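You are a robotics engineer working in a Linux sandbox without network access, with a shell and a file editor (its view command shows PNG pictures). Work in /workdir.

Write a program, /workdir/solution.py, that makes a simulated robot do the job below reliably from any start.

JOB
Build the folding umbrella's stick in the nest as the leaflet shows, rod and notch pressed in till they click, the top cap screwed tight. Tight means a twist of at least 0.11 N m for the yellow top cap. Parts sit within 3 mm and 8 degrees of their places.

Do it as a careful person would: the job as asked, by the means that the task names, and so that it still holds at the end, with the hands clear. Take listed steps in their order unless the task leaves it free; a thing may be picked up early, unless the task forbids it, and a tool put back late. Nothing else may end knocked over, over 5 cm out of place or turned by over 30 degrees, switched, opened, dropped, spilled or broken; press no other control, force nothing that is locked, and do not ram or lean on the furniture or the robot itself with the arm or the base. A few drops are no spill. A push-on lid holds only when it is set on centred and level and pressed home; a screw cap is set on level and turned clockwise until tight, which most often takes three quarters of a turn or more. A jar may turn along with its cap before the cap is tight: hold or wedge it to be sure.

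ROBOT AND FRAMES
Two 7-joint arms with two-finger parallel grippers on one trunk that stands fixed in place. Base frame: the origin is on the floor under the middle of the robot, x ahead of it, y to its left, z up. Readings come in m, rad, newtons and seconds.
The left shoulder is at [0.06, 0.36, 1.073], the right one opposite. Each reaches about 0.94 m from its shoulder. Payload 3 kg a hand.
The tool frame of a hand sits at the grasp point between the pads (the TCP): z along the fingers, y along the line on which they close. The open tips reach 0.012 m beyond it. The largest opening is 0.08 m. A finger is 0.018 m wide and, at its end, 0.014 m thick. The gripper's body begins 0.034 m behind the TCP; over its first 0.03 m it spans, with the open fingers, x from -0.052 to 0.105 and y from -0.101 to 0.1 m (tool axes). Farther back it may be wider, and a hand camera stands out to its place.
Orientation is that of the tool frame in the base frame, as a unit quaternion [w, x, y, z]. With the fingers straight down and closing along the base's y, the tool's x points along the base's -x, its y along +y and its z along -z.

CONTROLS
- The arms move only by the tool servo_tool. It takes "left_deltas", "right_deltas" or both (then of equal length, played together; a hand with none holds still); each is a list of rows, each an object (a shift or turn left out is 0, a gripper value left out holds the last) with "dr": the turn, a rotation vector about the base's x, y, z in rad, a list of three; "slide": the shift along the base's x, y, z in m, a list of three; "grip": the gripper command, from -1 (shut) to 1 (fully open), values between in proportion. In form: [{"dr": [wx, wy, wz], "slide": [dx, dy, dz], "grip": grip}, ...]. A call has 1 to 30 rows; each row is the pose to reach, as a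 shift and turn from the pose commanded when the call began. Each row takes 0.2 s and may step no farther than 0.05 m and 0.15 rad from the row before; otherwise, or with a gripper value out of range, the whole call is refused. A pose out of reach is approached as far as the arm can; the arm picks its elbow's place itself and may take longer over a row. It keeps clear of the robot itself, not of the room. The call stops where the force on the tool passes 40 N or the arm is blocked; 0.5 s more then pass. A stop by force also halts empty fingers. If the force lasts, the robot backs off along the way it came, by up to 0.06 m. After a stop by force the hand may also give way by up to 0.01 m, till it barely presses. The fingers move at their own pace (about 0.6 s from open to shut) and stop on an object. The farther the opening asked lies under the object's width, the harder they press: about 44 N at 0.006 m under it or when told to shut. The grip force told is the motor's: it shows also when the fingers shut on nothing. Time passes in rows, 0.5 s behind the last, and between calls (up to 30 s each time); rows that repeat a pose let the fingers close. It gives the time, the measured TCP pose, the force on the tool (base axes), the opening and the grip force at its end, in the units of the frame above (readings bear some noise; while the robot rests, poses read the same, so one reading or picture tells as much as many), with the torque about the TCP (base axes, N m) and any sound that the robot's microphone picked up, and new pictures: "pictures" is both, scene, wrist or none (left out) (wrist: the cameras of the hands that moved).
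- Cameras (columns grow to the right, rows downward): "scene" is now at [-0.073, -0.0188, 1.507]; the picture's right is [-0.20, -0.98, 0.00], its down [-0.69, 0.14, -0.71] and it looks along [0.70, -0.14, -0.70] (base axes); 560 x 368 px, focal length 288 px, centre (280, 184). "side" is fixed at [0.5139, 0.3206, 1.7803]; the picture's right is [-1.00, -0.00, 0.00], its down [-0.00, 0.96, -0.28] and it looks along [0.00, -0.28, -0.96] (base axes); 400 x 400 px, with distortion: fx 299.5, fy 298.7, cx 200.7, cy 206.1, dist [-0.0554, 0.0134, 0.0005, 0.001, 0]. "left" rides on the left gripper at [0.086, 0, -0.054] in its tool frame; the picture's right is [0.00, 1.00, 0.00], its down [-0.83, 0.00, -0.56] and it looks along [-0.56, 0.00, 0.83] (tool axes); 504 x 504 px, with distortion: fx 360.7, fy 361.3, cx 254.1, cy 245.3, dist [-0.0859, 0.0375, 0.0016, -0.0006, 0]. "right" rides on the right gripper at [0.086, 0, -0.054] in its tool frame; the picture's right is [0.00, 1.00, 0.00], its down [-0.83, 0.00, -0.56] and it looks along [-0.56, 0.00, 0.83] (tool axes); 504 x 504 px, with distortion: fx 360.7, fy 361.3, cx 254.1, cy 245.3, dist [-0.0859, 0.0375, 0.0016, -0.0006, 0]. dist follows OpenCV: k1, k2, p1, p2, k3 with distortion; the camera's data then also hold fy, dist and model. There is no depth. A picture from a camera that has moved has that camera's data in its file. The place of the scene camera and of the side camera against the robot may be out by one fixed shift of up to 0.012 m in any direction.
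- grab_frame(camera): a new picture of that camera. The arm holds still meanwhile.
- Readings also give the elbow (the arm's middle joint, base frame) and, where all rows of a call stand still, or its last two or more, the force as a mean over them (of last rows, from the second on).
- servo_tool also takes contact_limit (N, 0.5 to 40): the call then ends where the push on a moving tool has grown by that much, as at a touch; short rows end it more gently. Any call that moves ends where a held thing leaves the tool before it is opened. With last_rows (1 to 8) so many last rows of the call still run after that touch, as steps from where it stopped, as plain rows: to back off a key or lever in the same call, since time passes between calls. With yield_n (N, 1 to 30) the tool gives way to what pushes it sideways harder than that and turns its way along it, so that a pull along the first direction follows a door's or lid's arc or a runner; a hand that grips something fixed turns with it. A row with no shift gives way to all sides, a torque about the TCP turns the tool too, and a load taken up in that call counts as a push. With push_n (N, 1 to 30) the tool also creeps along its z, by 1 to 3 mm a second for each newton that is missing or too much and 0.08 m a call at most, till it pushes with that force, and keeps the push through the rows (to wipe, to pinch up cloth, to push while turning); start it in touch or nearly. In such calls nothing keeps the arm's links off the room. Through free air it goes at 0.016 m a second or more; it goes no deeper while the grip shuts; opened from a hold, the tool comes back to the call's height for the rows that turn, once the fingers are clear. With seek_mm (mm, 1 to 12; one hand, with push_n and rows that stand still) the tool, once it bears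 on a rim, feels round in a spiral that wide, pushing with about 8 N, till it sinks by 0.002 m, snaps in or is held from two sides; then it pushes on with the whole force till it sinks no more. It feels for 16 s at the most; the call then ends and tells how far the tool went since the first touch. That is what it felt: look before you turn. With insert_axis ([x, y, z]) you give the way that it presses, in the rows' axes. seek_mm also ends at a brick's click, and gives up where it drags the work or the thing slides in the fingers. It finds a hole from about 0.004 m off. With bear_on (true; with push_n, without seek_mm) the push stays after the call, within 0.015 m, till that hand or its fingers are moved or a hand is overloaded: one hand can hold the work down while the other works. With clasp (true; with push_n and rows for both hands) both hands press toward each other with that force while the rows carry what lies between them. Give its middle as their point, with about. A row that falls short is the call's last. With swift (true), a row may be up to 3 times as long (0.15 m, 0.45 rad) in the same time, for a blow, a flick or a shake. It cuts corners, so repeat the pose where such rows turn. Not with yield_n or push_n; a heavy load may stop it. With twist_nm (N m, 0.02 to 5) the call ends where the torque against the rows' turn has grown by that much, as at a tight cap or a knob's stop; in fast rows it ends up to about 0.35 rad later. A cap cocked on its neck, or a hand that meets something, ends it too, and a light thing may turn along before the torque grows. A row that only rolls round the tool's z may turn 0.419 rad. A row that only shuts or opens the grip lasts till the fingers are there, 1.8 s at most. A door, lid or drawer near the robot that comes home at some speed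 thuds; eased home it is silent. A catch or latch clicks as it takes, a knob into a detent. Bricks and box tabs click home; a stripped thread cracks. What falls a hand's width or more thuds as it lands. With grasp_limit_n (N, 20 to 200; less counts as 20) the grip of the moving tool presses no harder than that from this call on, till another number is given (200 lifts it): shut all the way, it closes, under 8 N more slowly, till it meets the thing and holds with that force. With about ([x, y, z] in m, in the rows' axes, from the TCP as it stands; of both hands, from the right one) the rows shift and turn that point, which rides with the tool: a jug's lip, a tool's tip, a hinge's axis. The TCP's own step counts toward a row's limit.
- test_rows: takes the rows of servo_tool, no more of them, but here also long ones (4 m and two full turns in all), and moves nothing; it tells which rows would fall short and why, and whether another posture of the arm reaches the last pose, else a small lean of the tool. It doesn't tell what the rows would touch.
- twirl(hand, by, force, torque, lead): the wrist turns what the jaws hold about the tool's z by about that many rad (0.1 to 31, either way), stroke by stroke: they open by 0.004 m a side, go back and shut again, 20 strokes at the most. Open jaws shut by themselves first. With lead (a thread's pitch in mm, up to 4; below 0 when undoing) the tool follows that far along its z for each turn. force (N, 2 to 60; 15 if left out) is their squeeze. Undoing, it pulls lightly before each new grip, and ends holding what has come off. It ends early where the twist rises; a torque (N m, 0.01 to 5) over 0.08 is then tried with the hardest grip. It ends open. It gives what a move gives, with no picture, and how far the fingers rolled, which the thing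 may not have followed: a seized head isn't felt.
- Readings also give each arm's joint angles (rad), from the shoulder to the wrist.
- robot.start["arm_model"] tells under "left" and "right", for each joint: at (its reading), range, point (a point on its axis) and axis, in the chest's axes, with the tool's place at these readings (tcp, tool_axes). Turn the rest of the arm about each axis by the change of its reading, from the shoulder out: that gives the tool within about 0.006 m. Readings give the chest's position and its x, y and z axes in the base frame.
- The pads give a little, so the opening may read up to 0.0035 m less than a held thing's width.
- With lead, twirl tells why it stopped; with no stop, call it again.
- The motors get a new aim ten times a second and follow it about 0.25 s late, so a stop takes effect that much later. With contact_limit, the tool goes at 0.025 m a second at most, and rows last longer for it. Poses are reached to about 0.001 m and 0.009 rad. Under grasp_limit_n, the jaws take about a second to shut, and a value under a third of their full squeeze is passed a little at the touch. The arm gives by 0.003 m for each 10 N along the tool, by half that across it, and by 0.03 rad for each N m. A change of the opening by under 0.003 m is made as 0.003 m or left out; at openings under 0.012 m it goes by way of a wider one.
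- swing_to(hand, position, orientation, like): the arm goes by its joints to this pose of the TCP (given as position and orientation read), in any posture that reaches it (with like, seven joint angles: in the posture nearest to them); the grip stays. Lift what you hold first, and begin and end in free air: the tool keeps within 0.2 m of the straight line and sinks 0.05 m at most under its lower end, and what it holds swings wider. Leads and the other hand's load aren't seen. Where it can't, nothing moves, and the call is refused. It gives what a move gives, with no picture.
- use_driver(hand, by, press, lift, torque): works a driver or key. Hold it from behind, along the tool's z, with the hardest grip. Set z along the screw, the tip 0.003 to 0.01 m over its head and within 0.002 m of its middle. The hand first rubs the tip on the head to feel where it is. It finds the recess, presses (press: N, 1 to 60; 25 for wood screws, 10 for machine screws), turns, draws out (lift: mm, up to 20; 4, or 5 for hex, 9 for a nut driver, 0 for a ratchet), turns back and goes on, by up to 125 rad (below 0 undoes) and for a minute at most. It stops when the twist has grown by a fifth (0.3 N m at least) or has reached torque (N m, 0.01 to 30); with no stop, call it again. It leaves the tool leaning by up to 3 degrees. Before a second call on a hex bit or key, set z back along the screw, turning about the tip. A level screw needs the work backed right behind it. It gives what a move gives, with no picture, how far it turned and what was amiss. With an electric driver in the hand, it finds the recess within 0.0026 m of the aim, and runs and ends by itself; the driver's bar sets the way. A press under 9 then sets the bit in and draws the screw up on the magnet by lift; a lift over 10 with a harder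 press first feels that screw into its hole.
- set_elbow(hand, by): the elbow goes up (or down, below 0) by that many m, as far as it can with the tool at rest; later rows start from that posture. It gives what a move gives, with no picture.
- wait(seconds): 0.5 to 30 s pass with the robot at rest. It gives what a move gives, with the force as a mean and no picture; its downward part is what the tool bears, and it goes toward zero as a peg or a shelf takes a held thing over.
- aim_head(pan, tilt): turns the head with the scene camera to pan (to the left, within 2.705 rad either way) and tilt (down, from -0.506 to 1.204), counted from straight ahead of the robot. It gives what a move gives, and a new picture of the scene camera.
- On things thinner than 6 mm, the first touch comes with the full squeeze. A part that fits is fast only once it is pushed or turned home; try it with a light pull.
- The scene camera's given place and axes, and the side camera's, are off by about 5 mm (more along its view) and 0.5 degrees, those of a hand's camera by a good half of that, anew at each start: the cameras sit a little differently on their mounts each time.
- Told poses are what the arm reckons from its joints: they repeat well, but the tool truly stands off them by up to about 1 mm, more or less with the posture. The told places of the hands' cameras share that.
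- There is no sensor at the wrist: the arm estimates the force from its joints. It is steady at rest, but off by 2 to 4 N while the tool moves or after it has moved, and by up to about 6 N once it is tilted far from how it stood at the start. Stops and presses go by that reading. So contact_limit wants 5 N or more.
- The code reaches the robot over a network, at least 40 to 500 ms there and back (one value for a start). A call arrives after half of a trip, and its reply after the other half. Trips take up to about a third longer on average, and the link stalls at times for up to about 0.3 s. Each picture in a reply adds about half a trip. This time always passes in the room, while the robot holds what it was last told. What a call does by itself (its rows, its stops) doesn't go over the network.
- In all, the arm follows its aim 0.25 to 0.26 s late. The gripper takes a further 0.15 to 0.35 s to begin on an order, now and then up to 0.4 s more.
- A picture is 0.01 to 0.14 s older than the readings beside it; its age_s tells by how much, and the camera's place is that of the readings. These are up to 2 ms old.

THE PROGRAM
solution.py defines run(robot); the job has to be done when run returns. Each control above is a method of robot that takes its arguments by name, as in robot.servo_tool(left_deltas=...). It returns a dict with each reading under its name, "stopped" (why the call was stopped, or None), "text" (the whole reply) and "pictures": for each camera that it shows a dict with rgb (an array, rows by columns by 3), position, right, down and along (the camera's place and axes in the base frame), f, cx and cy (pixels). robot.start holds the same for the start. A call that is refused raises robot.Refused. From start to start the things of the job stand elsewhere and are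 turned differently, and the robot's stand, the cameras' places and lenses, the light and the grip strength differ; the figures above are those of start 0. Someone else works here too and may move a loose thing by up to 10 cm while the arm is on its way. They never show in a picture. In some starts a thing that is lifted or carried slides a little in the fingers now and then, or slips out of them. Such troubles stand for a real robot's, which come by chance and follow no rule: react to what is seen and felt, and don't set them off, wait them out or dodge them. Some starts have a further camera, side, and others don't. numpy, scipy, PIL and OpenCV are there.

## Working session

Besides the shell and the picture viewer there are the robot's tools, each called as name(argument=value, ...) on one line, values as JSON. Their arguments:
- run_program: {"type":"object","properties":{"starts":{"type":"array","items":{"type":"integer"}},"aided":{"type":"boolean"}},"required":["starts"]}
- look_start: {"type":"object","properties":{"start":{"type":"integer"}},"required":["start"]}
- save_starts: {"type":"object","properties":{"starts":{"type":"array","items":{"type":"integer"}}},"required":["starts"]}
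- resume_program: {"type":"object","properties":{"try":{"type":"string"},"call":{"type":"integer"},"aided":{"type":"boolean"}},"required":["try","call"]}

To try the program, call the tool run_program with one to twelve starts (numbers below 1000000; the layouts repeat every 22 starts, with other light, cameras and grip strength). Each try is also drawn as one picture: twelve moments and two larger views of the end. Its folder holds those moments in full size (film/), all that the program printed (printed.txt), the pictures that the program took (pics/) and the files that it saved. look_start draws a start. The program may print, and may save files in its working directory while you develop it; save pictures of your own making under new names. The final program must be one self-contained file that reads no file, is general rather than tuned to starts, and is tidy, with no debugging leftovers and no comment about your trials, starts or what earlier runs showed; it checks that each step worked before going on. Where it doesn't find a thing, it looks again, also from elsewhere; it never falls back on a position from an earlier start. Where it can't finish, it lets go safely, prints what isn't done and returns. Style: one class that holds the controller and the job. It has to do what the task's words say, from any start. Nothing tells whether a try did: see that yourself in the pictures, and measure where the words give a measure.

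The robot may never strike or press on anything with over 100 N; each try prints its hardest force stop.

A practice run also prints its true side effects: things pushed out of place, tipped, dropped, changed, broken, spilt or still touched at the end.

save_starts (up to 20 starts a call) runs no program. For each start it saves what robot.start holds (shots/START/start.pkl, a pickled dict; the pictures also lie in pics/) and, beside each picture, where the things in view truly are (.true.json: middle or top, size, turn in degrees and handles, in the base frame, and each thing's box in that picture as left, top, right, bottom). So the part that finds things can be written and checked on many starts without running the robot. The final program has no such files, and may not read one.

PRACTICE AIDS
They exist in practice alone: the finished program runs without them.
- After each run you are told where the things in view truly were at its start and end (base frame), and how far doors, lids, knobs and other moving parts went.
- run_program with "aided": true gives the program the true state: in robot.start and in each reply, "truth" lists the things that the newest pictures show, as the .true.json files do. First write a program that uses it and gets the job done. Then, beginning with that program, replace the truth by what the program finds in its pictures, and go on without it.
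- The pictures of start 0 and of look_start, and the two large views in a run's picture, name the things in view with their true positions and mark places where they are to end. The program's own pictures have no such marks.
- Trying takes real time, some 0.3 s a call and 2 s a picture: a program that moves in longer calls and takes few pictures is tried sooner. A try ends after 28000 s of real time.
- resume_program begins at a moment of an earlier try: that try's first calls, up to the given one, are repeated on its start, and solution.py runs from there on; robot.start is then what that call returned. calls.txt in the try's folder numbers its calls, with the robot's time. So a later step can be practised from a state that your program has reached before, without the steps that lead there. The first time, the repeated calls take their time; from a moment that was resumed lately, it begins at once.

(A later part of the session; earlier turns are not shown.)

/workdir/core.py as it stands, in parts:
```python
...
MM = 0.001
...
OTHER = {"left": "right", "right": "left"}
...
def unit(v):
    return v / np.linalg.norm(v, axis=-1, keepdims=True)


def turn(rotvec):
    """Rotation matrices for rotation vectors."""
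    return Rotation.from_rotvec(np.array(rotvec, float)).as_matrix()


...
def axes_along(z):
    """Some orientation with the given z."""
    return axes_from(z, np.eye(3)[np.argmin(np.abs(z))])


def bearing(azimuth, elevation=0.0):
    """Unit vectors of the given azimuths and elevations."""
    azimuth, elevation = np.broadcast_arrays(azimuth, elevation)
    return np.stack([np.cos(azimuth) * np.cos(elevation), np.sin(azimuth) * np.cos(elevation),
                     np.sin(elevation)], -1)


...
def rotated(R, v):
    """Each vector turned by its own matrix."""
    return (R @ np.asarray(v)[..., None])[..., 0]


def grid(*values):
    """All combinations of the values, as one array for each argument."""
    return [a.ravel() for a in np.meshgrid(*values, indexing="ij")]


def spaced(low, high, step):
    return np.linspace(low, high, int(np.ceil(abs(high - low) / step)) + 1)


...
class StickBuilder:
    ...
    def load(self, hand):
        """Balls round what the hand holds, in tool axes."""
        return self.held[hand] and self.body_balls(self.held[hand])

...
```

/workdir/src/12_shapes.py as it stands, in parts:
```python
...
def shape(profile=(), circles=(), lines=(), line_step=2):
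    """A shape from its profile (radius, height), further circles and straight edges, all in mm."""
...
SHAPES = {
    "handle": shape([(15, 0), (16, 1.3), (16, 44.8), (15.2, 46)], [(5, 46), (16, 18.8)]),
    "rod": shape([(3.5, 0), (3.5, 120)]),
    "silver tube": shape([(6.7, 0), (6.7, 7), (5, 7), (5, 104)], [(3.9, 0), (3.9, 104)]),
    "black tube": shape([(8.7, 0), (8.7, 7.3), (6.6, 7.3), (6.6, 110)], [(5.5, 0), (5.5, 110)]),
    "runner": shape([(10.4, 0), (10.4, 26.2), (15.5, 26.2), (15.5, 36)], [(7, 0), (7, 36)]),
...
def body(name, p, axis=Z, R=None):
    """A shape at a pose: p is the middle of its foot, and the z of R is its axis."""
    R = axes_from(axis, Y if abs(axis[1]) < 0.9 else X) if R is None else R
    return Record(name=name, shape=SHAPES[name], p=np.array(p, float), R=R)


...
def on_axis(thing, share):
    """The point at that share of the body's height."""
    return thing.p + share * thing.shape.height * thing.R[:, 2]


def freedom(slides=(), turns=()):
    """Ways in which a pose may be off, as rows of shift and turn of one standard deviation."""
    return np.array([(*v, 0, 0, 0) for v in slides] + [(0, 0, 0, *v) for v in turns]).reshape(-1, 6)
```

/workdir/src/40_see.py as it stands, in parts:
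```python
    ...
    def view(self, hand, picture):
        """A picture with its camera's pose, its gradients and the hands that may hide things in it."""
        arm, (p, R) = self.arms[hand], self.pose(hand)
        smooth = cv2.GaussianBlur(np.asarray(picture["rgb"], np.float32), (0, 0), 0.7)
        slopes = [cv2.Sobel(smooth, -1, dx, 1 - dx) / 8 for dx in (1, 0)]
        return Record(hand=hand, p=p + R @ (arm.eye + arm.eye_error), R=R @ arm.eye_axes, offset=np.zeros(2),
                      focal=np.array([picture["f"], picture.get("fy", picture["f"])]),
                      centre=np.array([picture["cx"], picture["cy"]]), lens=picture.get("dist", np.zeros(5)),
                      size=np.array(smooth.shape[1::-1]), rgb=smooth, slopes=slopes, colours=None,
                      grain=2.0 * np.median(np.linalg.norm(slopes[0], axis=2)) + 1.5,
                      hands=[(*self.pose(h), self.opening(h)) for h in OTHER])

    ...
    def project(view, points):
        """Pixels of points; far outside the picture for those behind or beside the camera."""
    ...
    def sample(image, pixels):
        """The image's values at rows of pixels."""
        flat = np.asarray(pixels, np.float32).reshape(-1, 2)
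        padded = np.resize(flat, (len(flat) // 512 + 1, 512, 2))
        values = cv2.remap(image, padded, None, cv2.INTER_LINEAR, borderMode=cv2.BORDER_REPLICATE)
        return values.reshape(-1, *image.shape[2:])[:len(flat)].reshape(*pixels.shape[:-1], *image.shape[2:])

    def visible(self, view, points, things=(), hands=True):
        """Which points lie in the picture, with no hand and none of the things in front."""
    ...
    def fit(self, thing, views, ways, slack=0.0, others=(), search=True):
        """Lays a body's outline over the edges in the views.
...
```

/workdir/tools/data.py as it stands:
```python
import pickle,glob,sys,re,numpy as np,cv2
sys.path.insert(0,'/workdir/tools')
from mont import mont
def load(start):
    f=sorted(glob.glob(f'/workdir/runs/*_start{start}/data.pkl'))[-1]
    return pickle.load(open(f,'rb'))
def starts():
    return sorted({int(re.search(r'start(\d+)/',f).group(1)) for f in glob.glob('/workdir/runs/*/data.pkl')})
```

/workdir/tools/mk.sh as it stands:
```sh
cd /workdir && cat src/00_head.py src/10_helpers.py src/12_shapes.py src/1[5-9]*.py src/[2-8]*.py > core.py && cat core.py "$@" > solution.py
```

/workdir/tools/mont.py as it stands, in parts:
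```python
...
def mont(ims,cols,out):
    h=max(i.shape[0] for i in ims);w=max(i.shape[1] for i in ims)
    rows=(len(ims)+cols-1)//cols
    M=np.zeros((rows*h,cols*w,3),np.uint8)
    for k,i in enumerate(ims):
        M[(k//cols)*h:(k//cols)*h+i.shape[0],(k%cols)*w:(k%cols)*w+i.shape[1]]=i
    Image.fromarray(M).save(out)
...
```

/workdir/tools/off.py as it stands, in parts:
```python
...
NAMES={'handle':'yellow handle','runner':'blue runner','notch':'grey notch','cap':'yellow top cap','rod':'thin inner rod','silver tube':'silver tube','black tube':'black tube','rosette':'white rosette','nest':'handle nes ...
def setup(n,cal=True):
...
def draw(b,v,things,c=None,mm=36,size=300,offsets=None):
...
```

View /workdir/v/a.png

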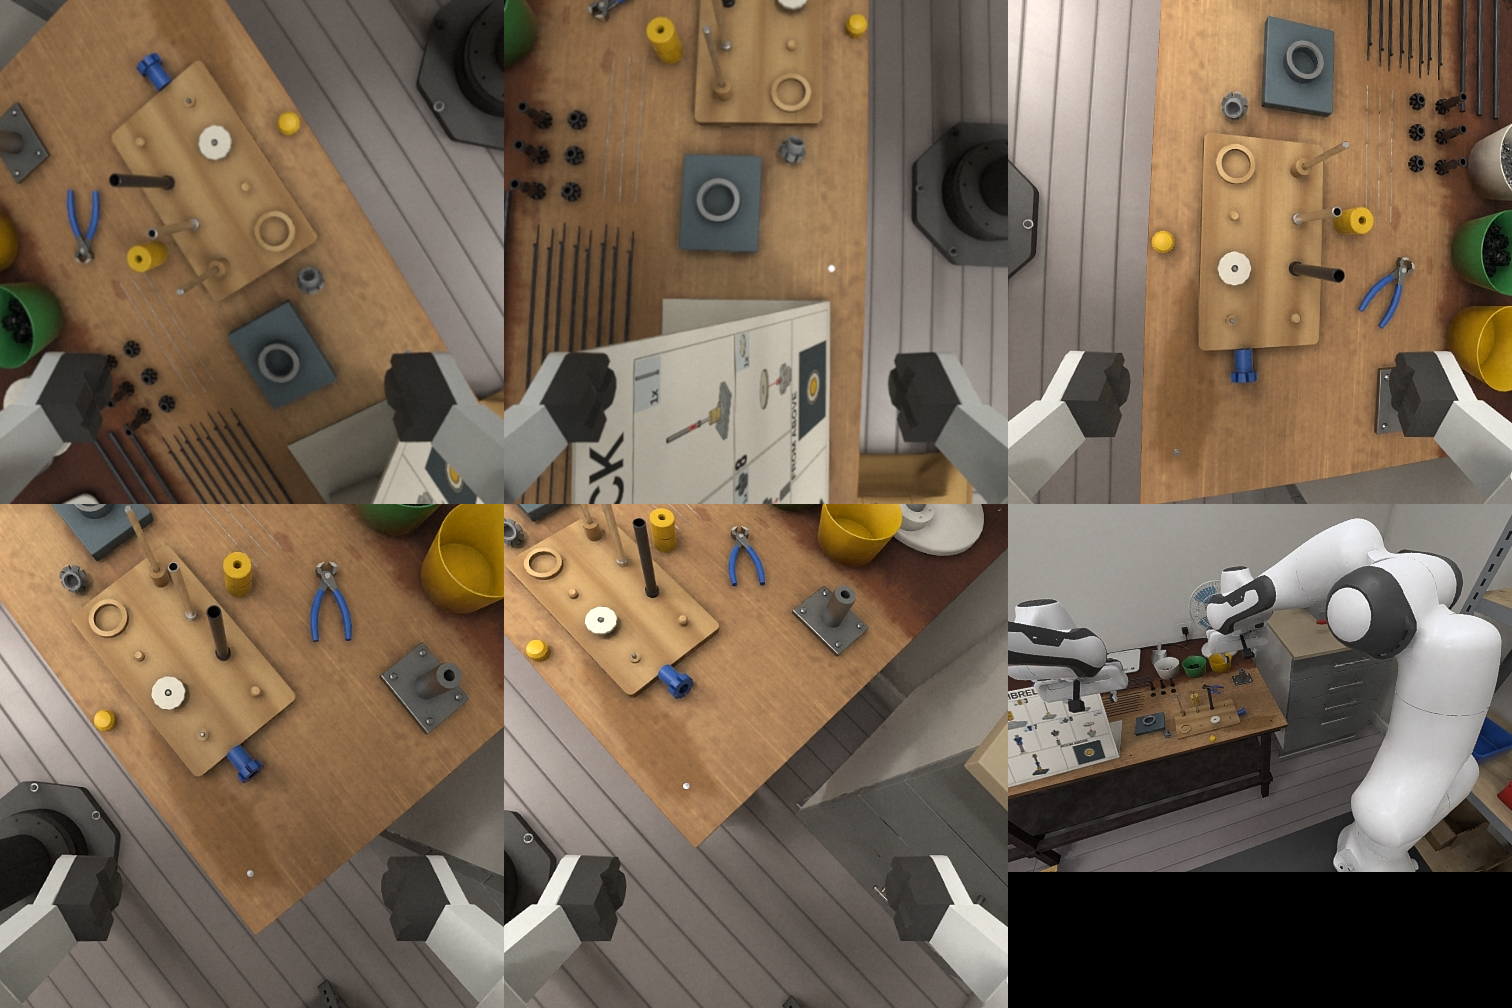

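```bash
cd /workdir && cat > src/50_find.py <<'E'

    # ---------------------------------------------------------------- colours

    @staticmethod
    def tints(view):
        """Redness, blueness and lightness of each pixel, on a log scale."""
        red, green, blue = np.log(view.rgb + 4).transpose(2, 0, 1)
        return np.dstack([red - green, blue - green, (red + green + blue) / 3])

    def learn_wood(self, hand, views):
        """Takes the commonest warm colour in these views for the bench's wood."""
        tints = np.vstack([self.tints(view)[::4, ::4].reshape(-1, 3) for view in views])
        wood = np.median(tints[tints[:, 0] - tints[:, 1] > 0.35], 0)
        self.arms[hand].wood = np.median(tints[np.abs(tints - wood)[:, :2].max(1) < 0.1], 0)

    def mask(self, view, colour):
        """Where the view has that colour."""
        if colour not in view.masks:
            tints = self.tints(view) - self.arms[view.hand].wood
            view.masks[colour] = cv2.inRange(tints, *zip(*COLOURS[colour])).astype(np.float32) / 255
        return view.masks[colour]

    def unhidden(self, view):
        """Where no hand is in the way of the view."""
        if "unhidden" not in view.masks:
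            rows, columns = grid(*[np.arange(2.5, size, 6) for size in view.size[::-1]])
            lens = np.array([[view.focal[0], 0, view.centre[0]], [0, view.focal[1], view.centre[1]], [0, 0, 1]])
            xy = cv2.undistortPoints(np.column_stack([columns, rows])[:, None], lens, np.array(view.lens, float))
            rays = np.column_stack([xy[:, 0], np.ones(len(xy))]) @ view.R.T
            reach = (view.p[2] - self.bench) / np.maximum(-rays[:, 2:], 0.3)
            seen = self.visible(view, view.p + reach * rays).reshape(len(set(rows)), -1)
            view.masks["unhidden"] = cv2.resize(seen.astype(np.float32), tuple(view.size))
        return view.masks["unhidden"]

    def colour_share(self, views, colour, points, doubt=0.5):
        """For each point, the share of the views showing it that have the colour there."""
        hits = count = 0.0
        for view in views:
            pixels = self.project(view, points)
            both = self.sample(np.dstack([self.mask(view, colour), self.unhidden(view)]), pixels)
            seen = (both[..., 1] > 0.9) & np.all((pixels > 0) & (pixels < view.size - 1), -1)
            hits, count = hits + both[..., 0] * seen, count + seen
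        return hits / (count + doubt + 1e-9)

    def colour_map(self, views, colour, height, step, doubt=0.5):
        """A level grid over the work area, and the colour's share at its points."""
        points = np.stack(np.meshgrid(*[np.arange(low, high, step) for low, high in WORK_AREA], [height],
                                      indexing="ij"), -1)[:, :, 0]
        return points, self.colour_share(views, colour, points, doubt).astype(np.float32)

    def blobs(self, views, name):
        """Places where the views agree on a patch of the part's colour and size, the best first."""
        part, step, found = PARTS[name], 0.003, []
        inner, outer = part.core / step, part.span / step
        distance = np.hypot(*np.meshgrid(*[np.arange(-int(outer + 3), int(outer + 3) + 1)] * 2))
        disc, ring = distance <= inner, (distance > outer) & (distance < outer + 3)
        for height in part.core + np.array([0.0, 0.012, 0.024]):
            points, share = self.colour_map(views, part.colour, self.bench + height, step)
            score = cv2.filter2D(share, -1, disc / disc.sum() - ring / ring.sum())
            peaks = (score == cv2.dilate(score, np.ones((9, 9)))) & (score > 0.2)
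            found += zip(score[peaks], points[peaks])
        best = []
        for score, point in sorted(found, key=lambda entry: -entry[0]):
            if all(np.linalg.norm(point - other) > 0.025 for _, other in best):
                best.append((score, point))
        return best
E
python - <<'E'
import re
s=open('/workdir/src/40_see.py').read()
s=s.replace("colours=None,","masks={},")
open('/workdir/src/40_see.py','w').write(s)
s=open('/workdir/src/12_shapes.py').read()
s+='''

# Ranges of redness, blueness and lightness, counted from those of the bench's wood.
COLOURS = {"wood": [(-0.1, 0.12), (-0.2, 0.16), (-1.0, 0.6)],
           "yellow": [(-0.2, 0.3), (-3.0, -0.3), (-1.8, 0.6)],
           "blue": [(-2.0, -0.4), (0.52, 3.0), (-1.8, 0.6)],
           "grey": [(-0.3, -0.14), (0.2, 0.44), (-1.0, 0.33)],
           "slate": [(-0.45, -0.29), (0.28, 0.5), (-0.8, 0.2)],
           "white": [(-0.3, -0.12), (0.16, 0.38), (0.25, 1.2)],
           "black": [(-0.25, 0.1), (0.02, 0.4), (-3.0, -0.7)]}
WORK_AREA = (0.42, 1.0), (-0.56, 0.45)
PARTS = {"handle": Record(colour="yellow", core=0.015, span=0.032),
         "runner": Record(colour="blue", core=0.011, span=0.027),
         "notch": Record(colour="grey", core=0.010, span=0.022),
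         "rosette": Record(colour="white", core=0.014, span=0.021),
         "cap": Record(colour="yellow", core=0.009, span=0.016)}
'''
open('/workdir/src/12_shapes.py','w').write(s)
E
sh tools/mk.sh && cat > /tmp/a.py <<'E'
import sys; sys.path.insert(0,'/workdir/tools')
from off import *
for n in starts():
    d,b,V=setup(n); S=[v for v in V if v.tag=='survey']
    for h in OTHER: b.learn_wood(h,[v for v in S if v.hand==h])
    T={}
    for v in S: T.update(v.truth)
    t0=time.time(); print(n,b.arms['left'].wood,b.arms['right'].wood)
    for name in PARTS:
        c=np.array(T[NAMES[name]]['centre'])
        print('   ',name,' | '.join(f"{s:.2f} {np.rint((p-c)*1000).astype(int)}" for s,p in b.blobs(S,name)[:4]))
    print(time.time()-t0)
E
python /tmp/a.py
```

```text
1 [ 0.28 -0.4   4.49] [ 0.22 -0.36  4.63]
    handle 0.88 [-1  0  4] | 0.67 [101 159  -8] | 0.63 [251  60  16] | 0.32 [ 86 159  16]
    runner 0.83 [ 1 -1 10] | 0.41 [67 35 -2] | 0.40 [34 59 -2] | 0.34 [76 62 -2]
    notch 0.91 [ 2 -1  7] | 0.77 [ 290 -136   -5] | 0.67 [-142  332    7] | 0.63 [170 335  -5]
    rosette 0.83 [0 1 2] | 0.48 [-33 364   2] | 0.47 [-42 478  14] | 0.42 [-282  304   14]
    cap 0.75 [-1  2  1] | 0.59 [-112 -157    1] | 0.53 [ 146 -106   25] | 0.49 [ -94 -160   25]
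2.0877912044525146
2 [ 0.27 -0.31  4.69] [ 0.27 -0.35  4.53]
    handle 0.89 [ 3  1 -1] | 0.76 [-9 -2 23] | 0.65 [-219  -74   -1] | 0.42 [ 171 -197   -1]
    runner 0.72 [ 0  0 17] | 0.38 [ 213 -192   -7] | 0.38 [ 240 -222   -7] | 0.28 [ 234 -201   17]
    notch 0.88 [-1  1  7] | 0.77 [83 16 -5] | 0.55 [  68 -191   -5] | 0.54 [ 110 -128   -5]
    rosette 0.81 [-2  1 14] | 0.50 [-50 364 -10] | 0.46 [-44 358  14] | 0.45 [397 169 -10]
    cap 0.88 [0 0 1] | 0.58 [207  72   1] | 0.56 [240  75  13] | 0.40 [ 390 -117    1]
1.8258328437805176
3 [ 0.23 -0.31  4.7 ] [ 0.22 -0.29  4.64]
    handle 0.89 [ 1 -2  4] | 0.71 [124 -35  -8] | 0.45 [ 376 -257   -8] | 0.38 [ 436 -332   -8]
    runner 0.69 [ 1  0 17] | 0.40 [133 126  -7] | 0.39 [163  99  -7] | 0.25 [157 114  17]
    notch 0.81 [-2  2 10] | 0.80 [ 193 -175   -2] | 0.56 [-194  218   22] | 0.55 [ 181 -382   -2]
    rosette 0.82 [2 1 2] | 0.47 [-43 394 -10] | 0.39 [122 604  14] | 0.39 [-46 661  14]
    cap 0.86 [ 3 -3  7] | 0.61 [-123   30   -5] | 0.54 [-126   39   19] | 0.40 [ 246 -228   -5]
1.9853439331054688
4 [ 0.26 -0.37  4.64] [ 0.27 -0.37  4.78]
    handle 0.86 [-2 -1 16] | 0.67 [-227  -37   -8] | 0.54 [ 205 -130   -8] | 0.51 [ 205 -187   -8]
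    runner 0.85 [-3 -3 10] | 0.39 [204  60  -2] | 0.38 [171  84  -2] | 0.30 [192  69  22]
    notch 0.88 [-2  0 -2] | 0.79 [ 241 -192   -2] | 0.66 [358 -24  22] | 0.56 [ 226 -399   -2]
    rosette 0.82 [-1  1  2] | 0.54 [-106  490   14] | 0.50 [-112  496  -10] | 0.44 [161 424  14]
    cap 0.90 [0 1 1] | 0.60 [222  34   1] | 0.50 [432 -89   1] | 0.46 [ 432 -158    1]
2.363068103790283
5 [ 0.32 -0.41  4.51] [ 0.32 -0.39  4.51]
    handle 0.89 [ 2  0 -1] | 0.76 [-7 -3 23] | 0.63 [-229  -27   -1] | 0.45 [ 182 -228   -1]
    runner 0.77 [0 0 5] | 0.39 [ 78 -27  -7] | 0.33 [51  3 -7] | 0.22 [ 72 -15  17]
    notch 0.83 [ 1  1 -5] | 0.77 [295  94  -5] | 0.53 [325 -59  -5] | 0.52 [ 316 -104   19]
    rosette 0.83 [0 0 2] | 0.60 [393 213 -10] | 0.43 [-36 396  14] | 0.43 [363 210  14]
    cap 0.85 [ 2 -1  1] | 0.57 [239  35  25] | 0.53 [218  14  13] | 0.48 [242  44   1]
1.9516258239746094
6 [ 0.27 -0.3   4.74] [ 0.28 -0.3   4.81]
    handle 0.80 [ 1  2 16] | 0.61 [220 134  -8] | 0.55 [427  17  -8] | 0.54 [427 -22  -8]
    runner 0.67 [-1  2  5] | 0.39 [ 206 -124  -19] | 0.38 [ 173 -100  -19] | 0.23 [ 197 -112    5]
    notch 0.86 [-3 -3  7] | 0.74 [ 231 -201   -5] | 0.56 [-210  186    7] | 0.54 [-159  405   -5]
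    rosette 0.82 [-1  0  2] | 0.61 [-232  486  -10] | 0.50 [-55 408  14] | 0.47 [-211  486   14]
    cap 0.83 [ 2 -1  1] | 0.63 [-7  2 25] | 0.55 [-220 -130   25] | 0.48 [ 206 -109    1]
1.9044291973114014
7 [ 0.24 -0.33  4.84] [ 0.25 -0.33  4.76]
    handle 0.89 [1 0 4] | 0.71 [ -80 -159    4] | 0.56 [ 205 -114   -8] | 0.52 [ 205 -168   -8]
    runner 0.75 [-4  1 17] | 0.37 [  92 -182   -7] | 0.37 [ 125 -206   -7] | 0.27 [ 116 -197   17]
    notch 0.91 [3 1 6] | 0.75 [273 -56  -6] | 0.61 [258 -53  18] | 0.58 [ 258 -263   -6]
    rosette 0.81 [1 0 2] | 0.47 [-158  528    2] | 0.41 [238 495 -10] | 0.40 [-38 546  14]
    cap 0.88 [1 1 1] | 0.60 [ 73 160 -11] | 0.48 [ 85 166  13] | 0.47 [283 -14 -11]
2.1473217010498047
9 [ 0.27 -0.34  4.53] [ 0.28 -0.36  4.75]
    handle 0.88 [-1 -3  3] | 0.66 [-163 -315   -9] | 0.44 [ 230 -261   -9] | 0.41 [ 251 -312   15]
    runner 0.72 [-1 -2  5] | 0.38 [ 86  13 -19] | 0.37 [ 53  37 -19] | 0.25 [77 16  5]
    notch 0.89 [2 1 7] | 0.77 [215 145  -5] | 0.61 [-151  640    7] | 0.56 [200 -59  -5]
    rosette 0.83 [-2 -1  2] | 0.53 [-179  482   14] | 0.46 [349 197  14] | 0.45 [-203  209  -10]
    cap 0.86 [ 1 -1  1] | 0.58 [169 329  25] | 0.57 [169 296  13] | 0.39 [394  56   1]
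1.8851943016052246
12 [ 0.25 -0.35  4.73] [ 0.27 -0.34  4.69]
    handle 0.88 [1 1 4] | 0.67 [-104  103  -20] | 0.55 [292 -38 -20] | 0.52 [292  16 -20]
    runner 0.71 [ 1  0 17] | 0.55 [10 -3 -7] | 0.38 [79  0 -7] | 0.34 [52 30 -7]
    notch 0.90 [0 3 6] | 0.77 [105 -39  -6] | 0.64 [-57 534  -6] | 0.60 [ 90 -36  18]
    rosette 0.82 [0 0 2] | 0.48 [-45 378  14] | 0.46 [-117  477   14] | 0.45 [-126  480  -10]
    cap 0.90 [1 0 1] | 0.58 [103 -99   1] | 0.55 [100 -90  25] | 0.49 [ 397 -144    1]
1.609102487564087
14 [ 0.27 -0.38  4.77] [ 0.26 -0.39  4.68]
    handle 0.89 [0 1 4] | 0.68 [  78 -161   -8] | 0.53 [ 417 -158   -8] | 0.53 [ 417 -104   -8]
    runner 0.67 [-3 -1 17] | 0.61 [ 9 -1 -7] | 0.42 [  66 -112   -7] | 0.39 [ 33 -85  -7]
    notch 0.90 [-2  1  6] | 0.78 [ 154 -146   -6] | 0.72 [271  19  18] | 0.55 [-23 508  -6]
    rosette 0.82 [1 1 2] | 0.53 [-53 379   2] | 0.49 [-257  502  -10] | 0.48 [-233  499   14]
    cap 0.84 [ 1  1 -5] | 0.58 [127 799  19] | 0.58 [-74 163  -5] | 0.48 [340  -2  -5]
1.8320860862731934
15 [ 0.24 -0.31  4.83] [ 0.28 -0.35  4.69]
    handle 0.85 [ 1 -1  4] | 0.67 [ 64 254 -20] | 0.45 [313  -4 -20] | 0.38 [373 -79 -20]
    runner 0.68 [ 1 -3  5] | 0.39 [118 102  -7] | 0.38 [ 88 129  -7] | 0.22 [112 114  17]
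    notch 0.87 [1 2 6] | 0.78 [ 88 -79  -6] | 0.64 [-323  317   -6] | 0.56 [  70 -277    6]
    rosette 0.83 [-1 -1  2] | 0.48 [-40 389  14] | 0.45 [-127  557    2] | 0.45 [143 608  14]
    cap 0.86 [-4 -2 10] | 0.55 [ -61 -257   -2] | 0.38 [ 242 -263   -2] | 0.35 [ 245 -299   -2]
1.9838378429412842
19 [ 0.18 -0.3   4.67] [ 0.21 -0.3   4.58]
    handle 0.80 [ 2  1 -1] | 0.77 [ 2 10 23] | 0.66 [-73 250  -1] | 0.46 [332  73  -1]
    runner 0.81 [-3 -1 -2] | 0.70 [ 3  5 22] | 0.41 [78 -7 -2] | 0.38 [51 26 -2]
    notch 0.91 [ 1  2 -6] | 0.77 [ 103 -124   -6] | 0.60 [-260  479   -6] | 0.57 [235  35   6]
    rosette 0.82 [-1 -1  2] | 0.48 [-157  -82   14] | 0.47 [-43 380 -10] | 0.44 [-52 518 -10]
    cap 0.90 [0 0 1] | 0.57 [  78 -234    1] | 0.54 [  75 -264   25] | 0.39 [ 405 -201    1]
1.9973292350769043
20 [ 0.22 -0.32  4.79] [ 0.23 -0.31  4.96]
    handle 0.85 [ 3 -3 -1] | 0.80 [ 0  9 23] | 0.67 [ 75 213  -1] | 0.46 [282  66  -1]
    runner 0.82 [-2 -1 17] | 0.37 [  79 -190   -7] | 0.37 [  46 -166   -7] | 0.23 [  70 -181   17]
    notch 0.82 [-1 -3 -5] | 0.80 [ 302 -123   -5] | 0.58 [-88 219  19] | 0.56 [ 290 -330   -5]
    rosette 0.84 [1 1 2] | 0.51 [-119  553    2] | 0.49 [-182 -143    2] | 0.45 [-65 406  14]
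    cap 0.89 [0 1 1] | 0.59 [ -75 -227   25] | 0.58 [ -78 -194    1] | 0.38 [ 204 -140    1]
1.6701440811157227
```

```bash
cd /workdir && python - <<'E'
s=open('/workdir/src/50_find.py').read()
old=s[s.index("            rows, columns = grid(*[np.arange(2.5"):s.index("            reach = (view.p[2]")]
s=s.replace(old,"""            rows, columns = grid(*[np.arange(2.5, size, 6) for size in view.size[::-1]])
            rays = self.rays(view, np.column_stack([columns, rows]))
""")
s+='''
    # ---------------------------------------------------------------- finding things

    def grazing_planes(self, view, name, centre):
        """Planes through the camera that touch the part's patch of colour: normals and offsets."""
        part, ahead = PARTS[name], unit(centre - view.p)
        scale = view.focal[0] / ((centre - view.p) @ view.R[:, 2])
        patch = cv2.morphologyEx(self.mask(view, part.colour), cv2.MORPH_CLOSE, np.ones((3, 3)))
        patch = cv2.morphologyEx(patch, cv2.MORPH_OPEN, np.ones((2, 2))) * (self.unhidden(view) > 0.5)
        rows, columns = np.nonzero(patch)
        labels = cv2.connectedComponents(patch.astype(np.uint8))[1][rows, columns]
        pixels = np.column_stack([columns, rows]) - 0.5
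        away = np.linalg.norm(pixels - self.project(view, centre), axis=1) / scale
        pixels = pixels[np.isin(labels, labels[away < 1.2 * part.core]) & (away < 1.25 * part.span)]
        if len(pixels) < (part.core * scale) ** 2:
            return np.zeros((0, 4))
        rays = self.rays(view, pixels)
        sideways = bearing(np.arange(24) * np.pi / 12) @ axes_along(ahead).T
        normals = unit(sideways - np.outer((sideways @ rays.T / (rays @ ahead)).max(1), ahead))
        return np.column_stack([normals, normals @ view.p - 0.3 / scale])

    def poses_within(self, name, planes, centre, count):
        """Distinct poses in which the part would touch the planes, the best first."""
        form, normals = SHAPES[name], planes[:, :3]
        index = np.arange(800)
        axes = bearing(index * np.pi * (3 - np.sqrt(5)), np.arcsin(1 - 2 * index / index[-1]))
        radii, heights = form.bands.reshape(-1, 2).T
        along = (axes @ normals.T)[:, :, None]
        reach = ((heights - form.height / 2) * along + radii * np.sqrt(1 - along ** 2)).max(2)
        wanted, middles = planes[:, 3] - reach - normals @ centre, np.zeros((len(axes), 3))
        for width in np.geomspace(4 * MM, 0.8 * MM, 6):
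            weight = 1 / (1 + ((middles @ normals.T - wanted) / width) ** 2)
            normal = (normals.T * weight[:, None]) @ normals + 0.02 * np.eye(3)
            middles = rotated(np.linalg.inv(normal), (weight * wanted) @ normals)
        poses = []
        for k in np.argsort(-weight.sum(1)):
            if len(poses) < count and all(axes[k] @ other.R[:, 2] < np.cos(0.45) for other in poses):
                poses.append(body(name, centre + middles[k] - axes[k] * form.height / 2, axes[k]))
        return poses

    def end_darkness(self, views, thing):
        """How much darker the middle of the top is than the face round it, less the same for the foot."""
        evidence = 0.0
        for share, sign in ((1, 1), (0, -1)):
            ring = bearing(np.arange(12) * np.pi / 6) @ thing.R.T
            points = on_axis(thing, share) + np.vstack([2 * MM * ring, 0.5 * thing.shape.radius * ring])
            contrasts = []
            for view in views:
                facing = sign * unit(view.p - points[0]) @ thing.R[:, 2]
                if facing > 0.3 and self.visible(view, points).all():
                    light = np.log(self.sample(view.rgb, self.project(view, points)).sum(1) + 12)
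                    contrasts.append(np.median(light[12:]) - np.median(light[:12]))
            evidence += sign * (np.mean(contrasts) - 0.2) if contrasts else 0.0
        return evidence

    def recognise(self, name, views, centre, count=6):
        """The pose of the part near that point which best explains the views, if any does."""
        planes = [self.grazing_planes(view, name, centre) for view in views]
        views = [view for view, own in zip(views, planes) if len(own)]
        if len(views) < 2:
            return None
        others = [other for key, other in self.bodies.items() if key != name]
        poses = []
        for pose in self.poses_within(name, np.vstack(planes), centre, count):
            pose = self.fit(pose, views, freedom(1.5 * MM * np.eye(3), 0.12 * pose.R.T[:2]), 1.0, others)
            pose.worth = pose.support + 0.3 * PARTS[name].hole * np.clip(self.end_darkness(views, pose), -0.3, 0.3)
            poses.append(pose)
        return poses

    def find_nest(self, views):
        """The nest, which also gives the height of the bench."""
        distance = 0.005 * np.hypot(*np.meshgrid(*[np.arange(-17, 18)] * 2))
        disc, ring = distance < 0.045, (distance > 0.072) & (distance < 0.085)
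        found = []
        for height in np.arange(0.68, 0.81, 0.01):
            points, share = self.colour_map(views, "slate", height, 0.005, 1.0)
            score = cv2.filter2D(share, -1, disc / disc.sum() - ring / ring.sum())
            found.append((score.max(), points.reshape(-1, 3)[np.argmax(score)]))
        place = max(found, key=lambda entry: entry[0])[1]
        ways = freedom(np.diag([4, 4, 10]) * MM, [0.15 * Z])
        return max((self.fit(body("nest", place, R=turn(yaw * Z)), views, ways, 1.0)
                    for yaw in np.arange(6) * np.pi / 6), key=lambda nest: nest.support)

    def find_board(self, views):
        """The parts board, from the white rosette and the black tube that stand on it."""
        found = []
        for _, rosette in self.blobs(views, "rosette")[:3]:
            axes = turn(np.outer(np.arange(0, 2 * np.pi, 0.03), Z))
            places = rosette * [1, 1, 0] + (self.bench + BOARD_TOP) * Z - axes @ (ON_BOARD["rosette"] * [1, 1, 0])
            tube = (places + axes @ ON_BOARD["black tube"])[:, None] + np.outer(spaced(0.01, 0.1, 0.01), Z)
            best = np.argmax(self.colour_share(views, "black", tube).mean(1))
            found.append(self.fit(body("board", places[best], R=axes[best]), views,
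                                  freedom(np.diag([3, 3, 1]) * MM, [0.04 * Z]), 1.0))
        return max(found, key=lambda board: board.support, default=None)

    def find_leaflet(self, views):
        """The leaflet's stand, from the corner where it begins to cover the wood."""
        points, wood = self.colour_map(views, "wood", self.bench, 0.005, 0.0)
        pattern = np.zeros((49, 15))
        pattern[6:43, :6], pattern[:4, 8:], pattern[6:43, 8:] = 0.7 / (37 * 6), 0.3 / (4 * 7), -1 / (37 * 7)
        corner = points.reshape(-1, 3)[np.argmax(cv2.filter2D(wood, -1, pattern))]
        leaflet = body("leaflet", corner + 0.21 * Y)
        slides = np.diag([8, 6, 0.5]) * MM
        ways = np.vstack([freedom(slides), np.hstack([np.cross(0.06 * Z, leaflet.p - corner), 0.06 * Z])])
        return self.fit(leaflet, views, ways, 1.0)
'''
open('/workdir/src/50_find.py','w').write(s)
s=open('/workdir/src/40_see.py').read()
s=s.replace('''    @staticmethod
    def sample(''','''    @staticmethod
    def rays(view, pixels):
        """The lines of sight of rows of pixels."""
        plain = ((pixels - view.centre - view.offset) / view.focal)[:, None]
        xy = cv2.undistortPoints(plain, np.eye(3), np.array(view.lens, float))[:, 0]
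        return np.column_stack([xy, np.ones(len(xy))]) @ view.R.T

    @staticmethod
    def sample(''')
open('/workdir/src/40_see.py','w').write(s)
s=open('/workdir/src/12_shapes.py').read()
s=s.replace('span=0.032)','span=0.032, hole=1)').replace('span=0.027)','span=0.027, hole=0)').replace('span=0.022)','span=0.022, hole=0)').replace('span=0.021)','span=0.021, hole=0)').replace('span=0.016)','span=0.016, hole=-1)')
s+='''BOARD_TOP, NEST_TOP = 12 * MM, 18 * MM
ON_BOARD = {"rod": MM * np.array([40, 90, 0]), "silver tube": MM * np.array([40, 30, 0]),
            "black tube": MM * np.array([40, -30, 0]), "rosette": MM * np.array([-38, -30, 10])}
'''
open('/workdir/src/12_shapes.py','w').write(s)
E
sh tools/mk.sh && cat > /tmp/a.py <<'E'
import sys; sys.path.insert(0,'/workdir/tools')
from off import *
ims=[]
for n in starts():
    d,b,V=setup(n); S=[v for v in V if v.tag=='survey']
    for h in OTHER: b.learn_wood(h,[v for v in S if v.hand==h])
    T={}
    for v in S: T.update(v.truth)
    t0=time.time(); out=[]
    nest=b.find_nest(S); b.bench=nest.p[2]-NEST_TOP; t1=time.time()
    board=b.find_board(S); t2=time.time(); lf=b.find_leaflet(S); t3=time.time()
    for x,z in((nest,.738),(board,.732),(lf,.72)):
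        t=T[NAMES[x.name]]; c=np.array([*t['centre'][:2],z])
        out.append(f"{x.name} {x.support:.2f} {(x.p-c)*1000} yaw {np.degrees(np.arctan2(x.R[1,0],x.R[0,0]))-t['yaw']-90:.1f}")
    print(n,' | '.join(out),np.diff([t0,t1,t2,t3]))
    if n in (1,9,15): ims+= [draw(b,v,[nest,board,lf],size=504) for v in S[:3]]
mont(ims,3,'v/a.png')
E
python /tmp/a.py
```

```text
1 nest 0.77 [ 0.01 -0.01 -1.21] yaw -0.1 | board 0.72 [0.84 0.62 0.24] yaw -0.1 | leaflet 0.79 [ 2.13 -2.61 -1.06] yaw 0.4 [1.39 0.7  0.12]
2 nest 0.62 [1.02 0.45 0.7 ] yaw -0.3 | board 0.67 [ 0.29 -0.07  0.97] yaw -0.3 | leaflet 0.55 [-1.09  3.14  1.01] yaw 0.2 [1.39 0.64 0.13]
3 nest 0.70 [ 0.18  0.06 -1.52] yaw 0.0 | board 0.71 [ 0.28 -0.14 -0.07] yaw -0.0 | leaflet 0.54 [-2.02  3.2  -1.59] yaw 0.7 [1.21 0.56 0.13]
4 nest 0.75 [-0.43  0.42 -0.75] yaw 0.1 | board 0.74 [ 0.34 -0.21  0.38] yaw -0.2 | leaflet 0.81 [ 3.39 -3.22 -0.51] yaw -0.1 [1.23 0.6  0.12]
5 nest 0.73 [-0.46  0.93 -1.14] yaw -0.1 | board 0.74 [-0.16 -0.21  0.51] yaw 0.1 | leaflet 0.57 [-0.96  3.86 -1.62] yaw 0.1 [1.22 0.62 0.14]
6 nest 0.76 [-0.23  1.43 -1.04] yaw -0.1 | board 0.74 [-0.22  0.37 -0.18] yaw -0.0 | leaflet 0.52 [-1.67  3.47 -0.88] yaw -0.1 [1.33 0.58 0.14]
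7 nest 0.76 [-0.35  0.5  -0.85] yaw 0.1 | board 0.70 [0.28 0.29 0.52] yaw -0.2 | leaflet 0.80 [ 1.21 -2.04 -0.65] yaw -0.3 [1.25 0.55 0.12]
9 nest 0.71 [ 0.3  -0.85 -2.1 ] yaw -0.3 | board 0.70 [-0.84 -0.4   0.19] yaw -0.3 | leaflet 0.81 [ 2.61 -2.3  -1.63] yaw -0.4 [1.18 0.53 0.12]
12 nest 0.76 [ 0.55  0.73 -0.62] yaw -0.1 | board 0.70 [ 0.14  0.16 -0.14] yaw -0.6 | leaflet 0.67 [ 0.35  3.35 -0.38] yaw -0.2 [1.39 0.54 0.13]
14 nest 0.69 [ 1.33  0.09 -1.62] yaw -0.3 | board 0.74 [-0.17  0.15 -0.33] yaw -0.6 | leaflet 0.55 [ 0.45  1.55 -1.84] yaw -0.1 [1.5  0.58 0.13]
15 nest 0.74 [-0.67 -0.42 -1.6 ] yaw 0.0 | board 0.71 [-0.3  -1.1   0.31] yaw 0.1 | leaflet 0.56 [-2.18  0.49 -1.35] yaw 0.2 [1.51 0.89 0.22]
19 nest 0.69 [-0.83  0.44 -1.69] yaw 0.1 | board 0.75 [0.27 0.35 0.2 ] yaw -0.1 | leaflet 0.53 [-0.89  2.78 -1.12] yaw -0.8 [1.57 0.69 0.14]
20 nest 0.73 [-1.1   0.54 -1.66] yaw 0.3 | board 0.72 [ 0.14 -0.38  0.53] yaw 0.3 | leaflet 0.49 [-3.63  2.73 -1.63] yaw 0.6 [1.26 0.52 0.13]
```

View /workdir/v/a.png

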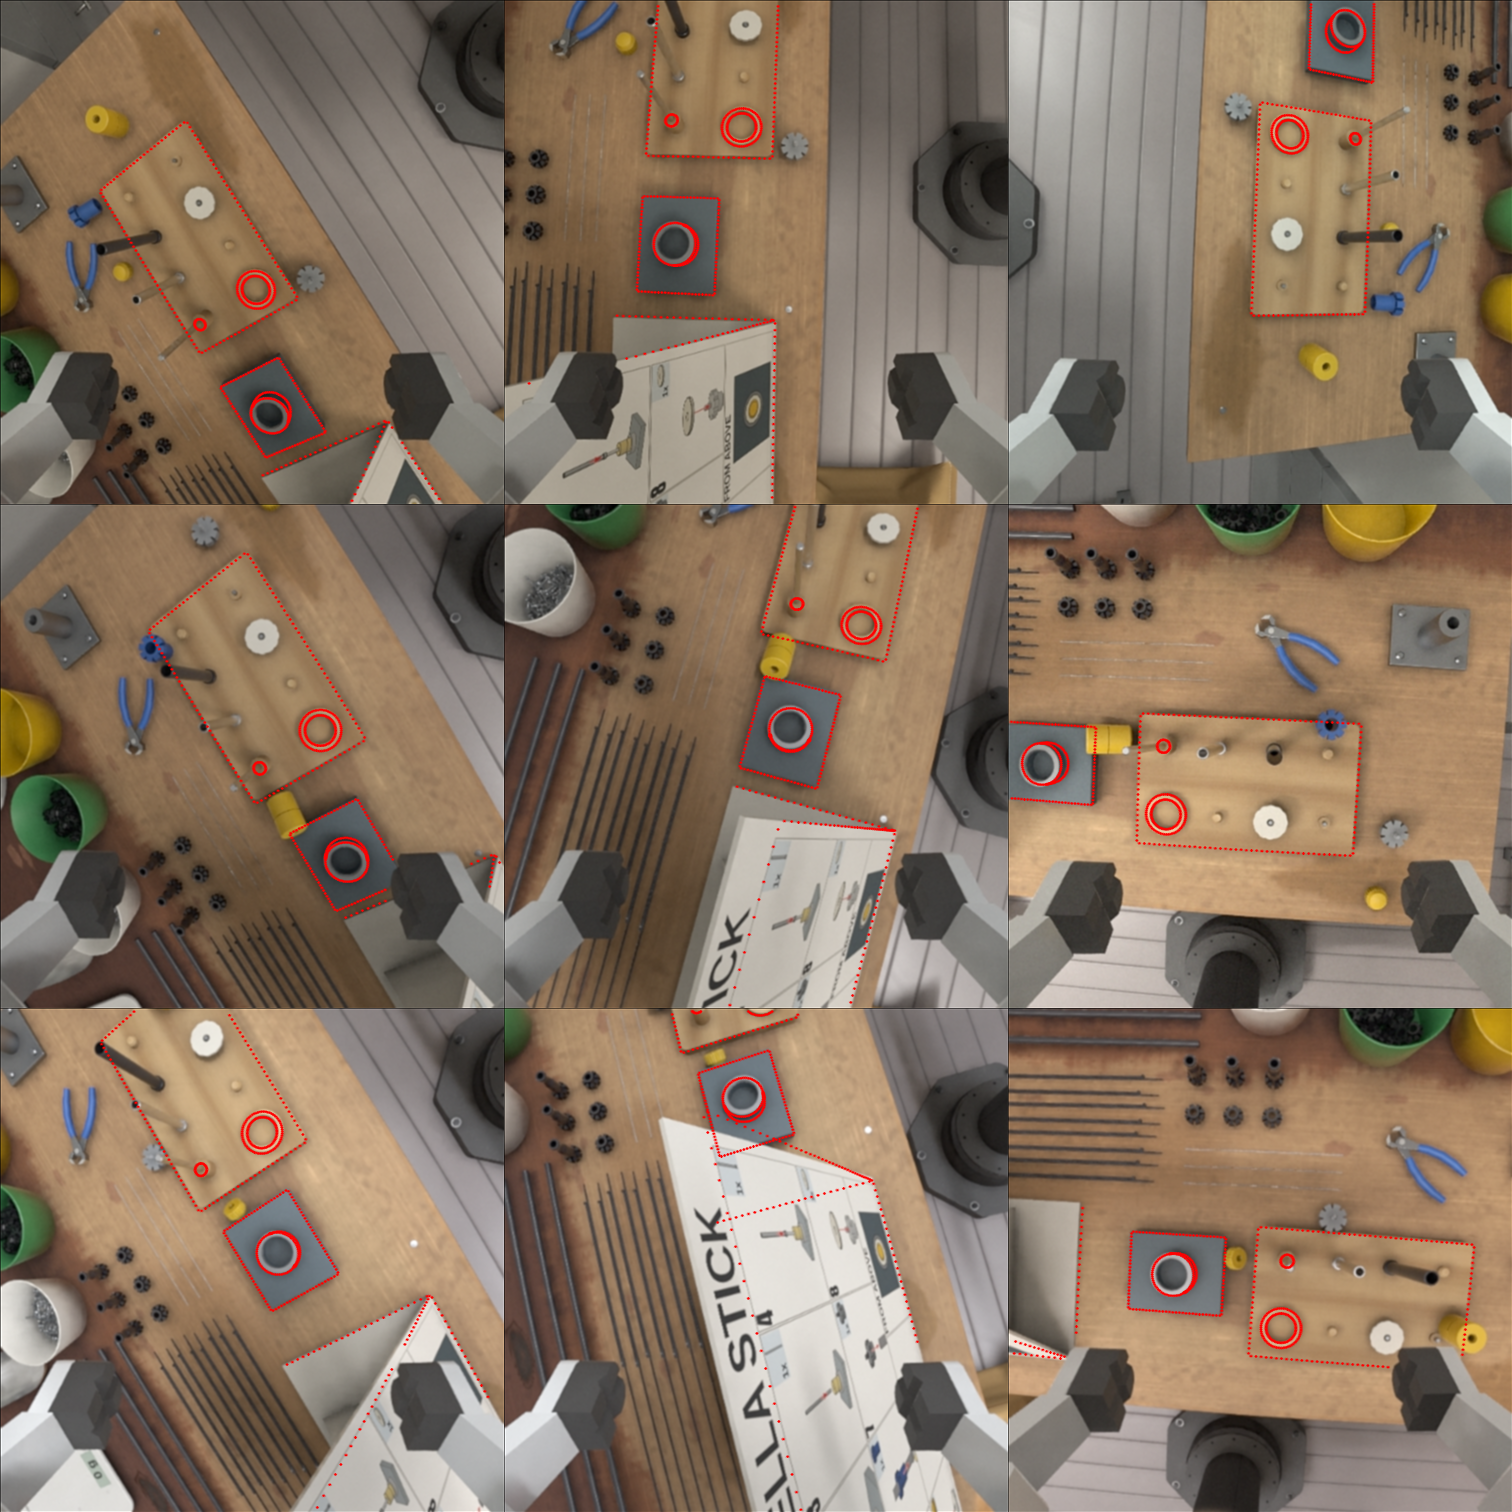

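```bash
cd /workdir && cat > /tmp/a.py <<'E'
import sys; sys.path.insert(0,'/workdir/tools')
from off import *
def lframe(T,name,z):
    t=T[NAMES[name]]; return np.array([*t['centre'][:2],z]), turn(np.radians(t['yaw']+90)*Z)
for n,px in((15,(157,110)),(9,(239,314))):
    d,b,V=setup(n); S=[v for v in V if v.tag=='survey']; T=d['T']
    p,R=lframe(T,'leaflet',.72); v=S[1]; r=b.rays(v,np.array([px],float))[0]@R; e=(v.p-p)@R
    print(n,e, 'at y',(e+r*(-.21-e[1])/r[1])*1000,'at z',(e+r*(.265-e[2])/r[2])*1000)
ims=[]
for n in (1,4,9):
    d,b,V=setup(n); T=d['T']; p,R=lframe(T,'board',.732)
    for k,(x,y) in enumerate([(-38,90),(-38,30),(-38,-30),(-38,-90),(40,-90),(40,90)]):
        c=p+R@np.array([x,y,5])*MM
        vs=[v for v in V if b.visible(v,c[None]).all() and np.abs(b.project(v,c)-252).max()<215]
        v=min(vs,key=lambda v:np.linalg.norm(v.p-c)+.3*unit(v.p-c)[2])
        class Q: pass
        SHAPES['q']=shape([], [(2.5,z) for z in (0,10,20)])
        ims.append(draw(b,v,[body('q',c-5*MM*Z)],c,30,250))
mont(ims,6,'v/a.png')
d=load(15)
mont([s['pic']['rgb'] for s in d['shots'] if s['tag']=='handle nest']+[d['start']['pictures'][k]['rgb'] for k in ('side','left') if k in d['start']['pictures']],3,'v/b.png')
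E
python /tmp/a.py
```

```text
15 [ 0.01 -0.12  0.42] at y [  55.14 -210.    265.13] at z [  55.18 -210.07  265.  ]
9 [ 0.04 -0.23  0.42] at y [  53.3  -210.    271.74] at z [  53.86 -209.24  265.  ]
```

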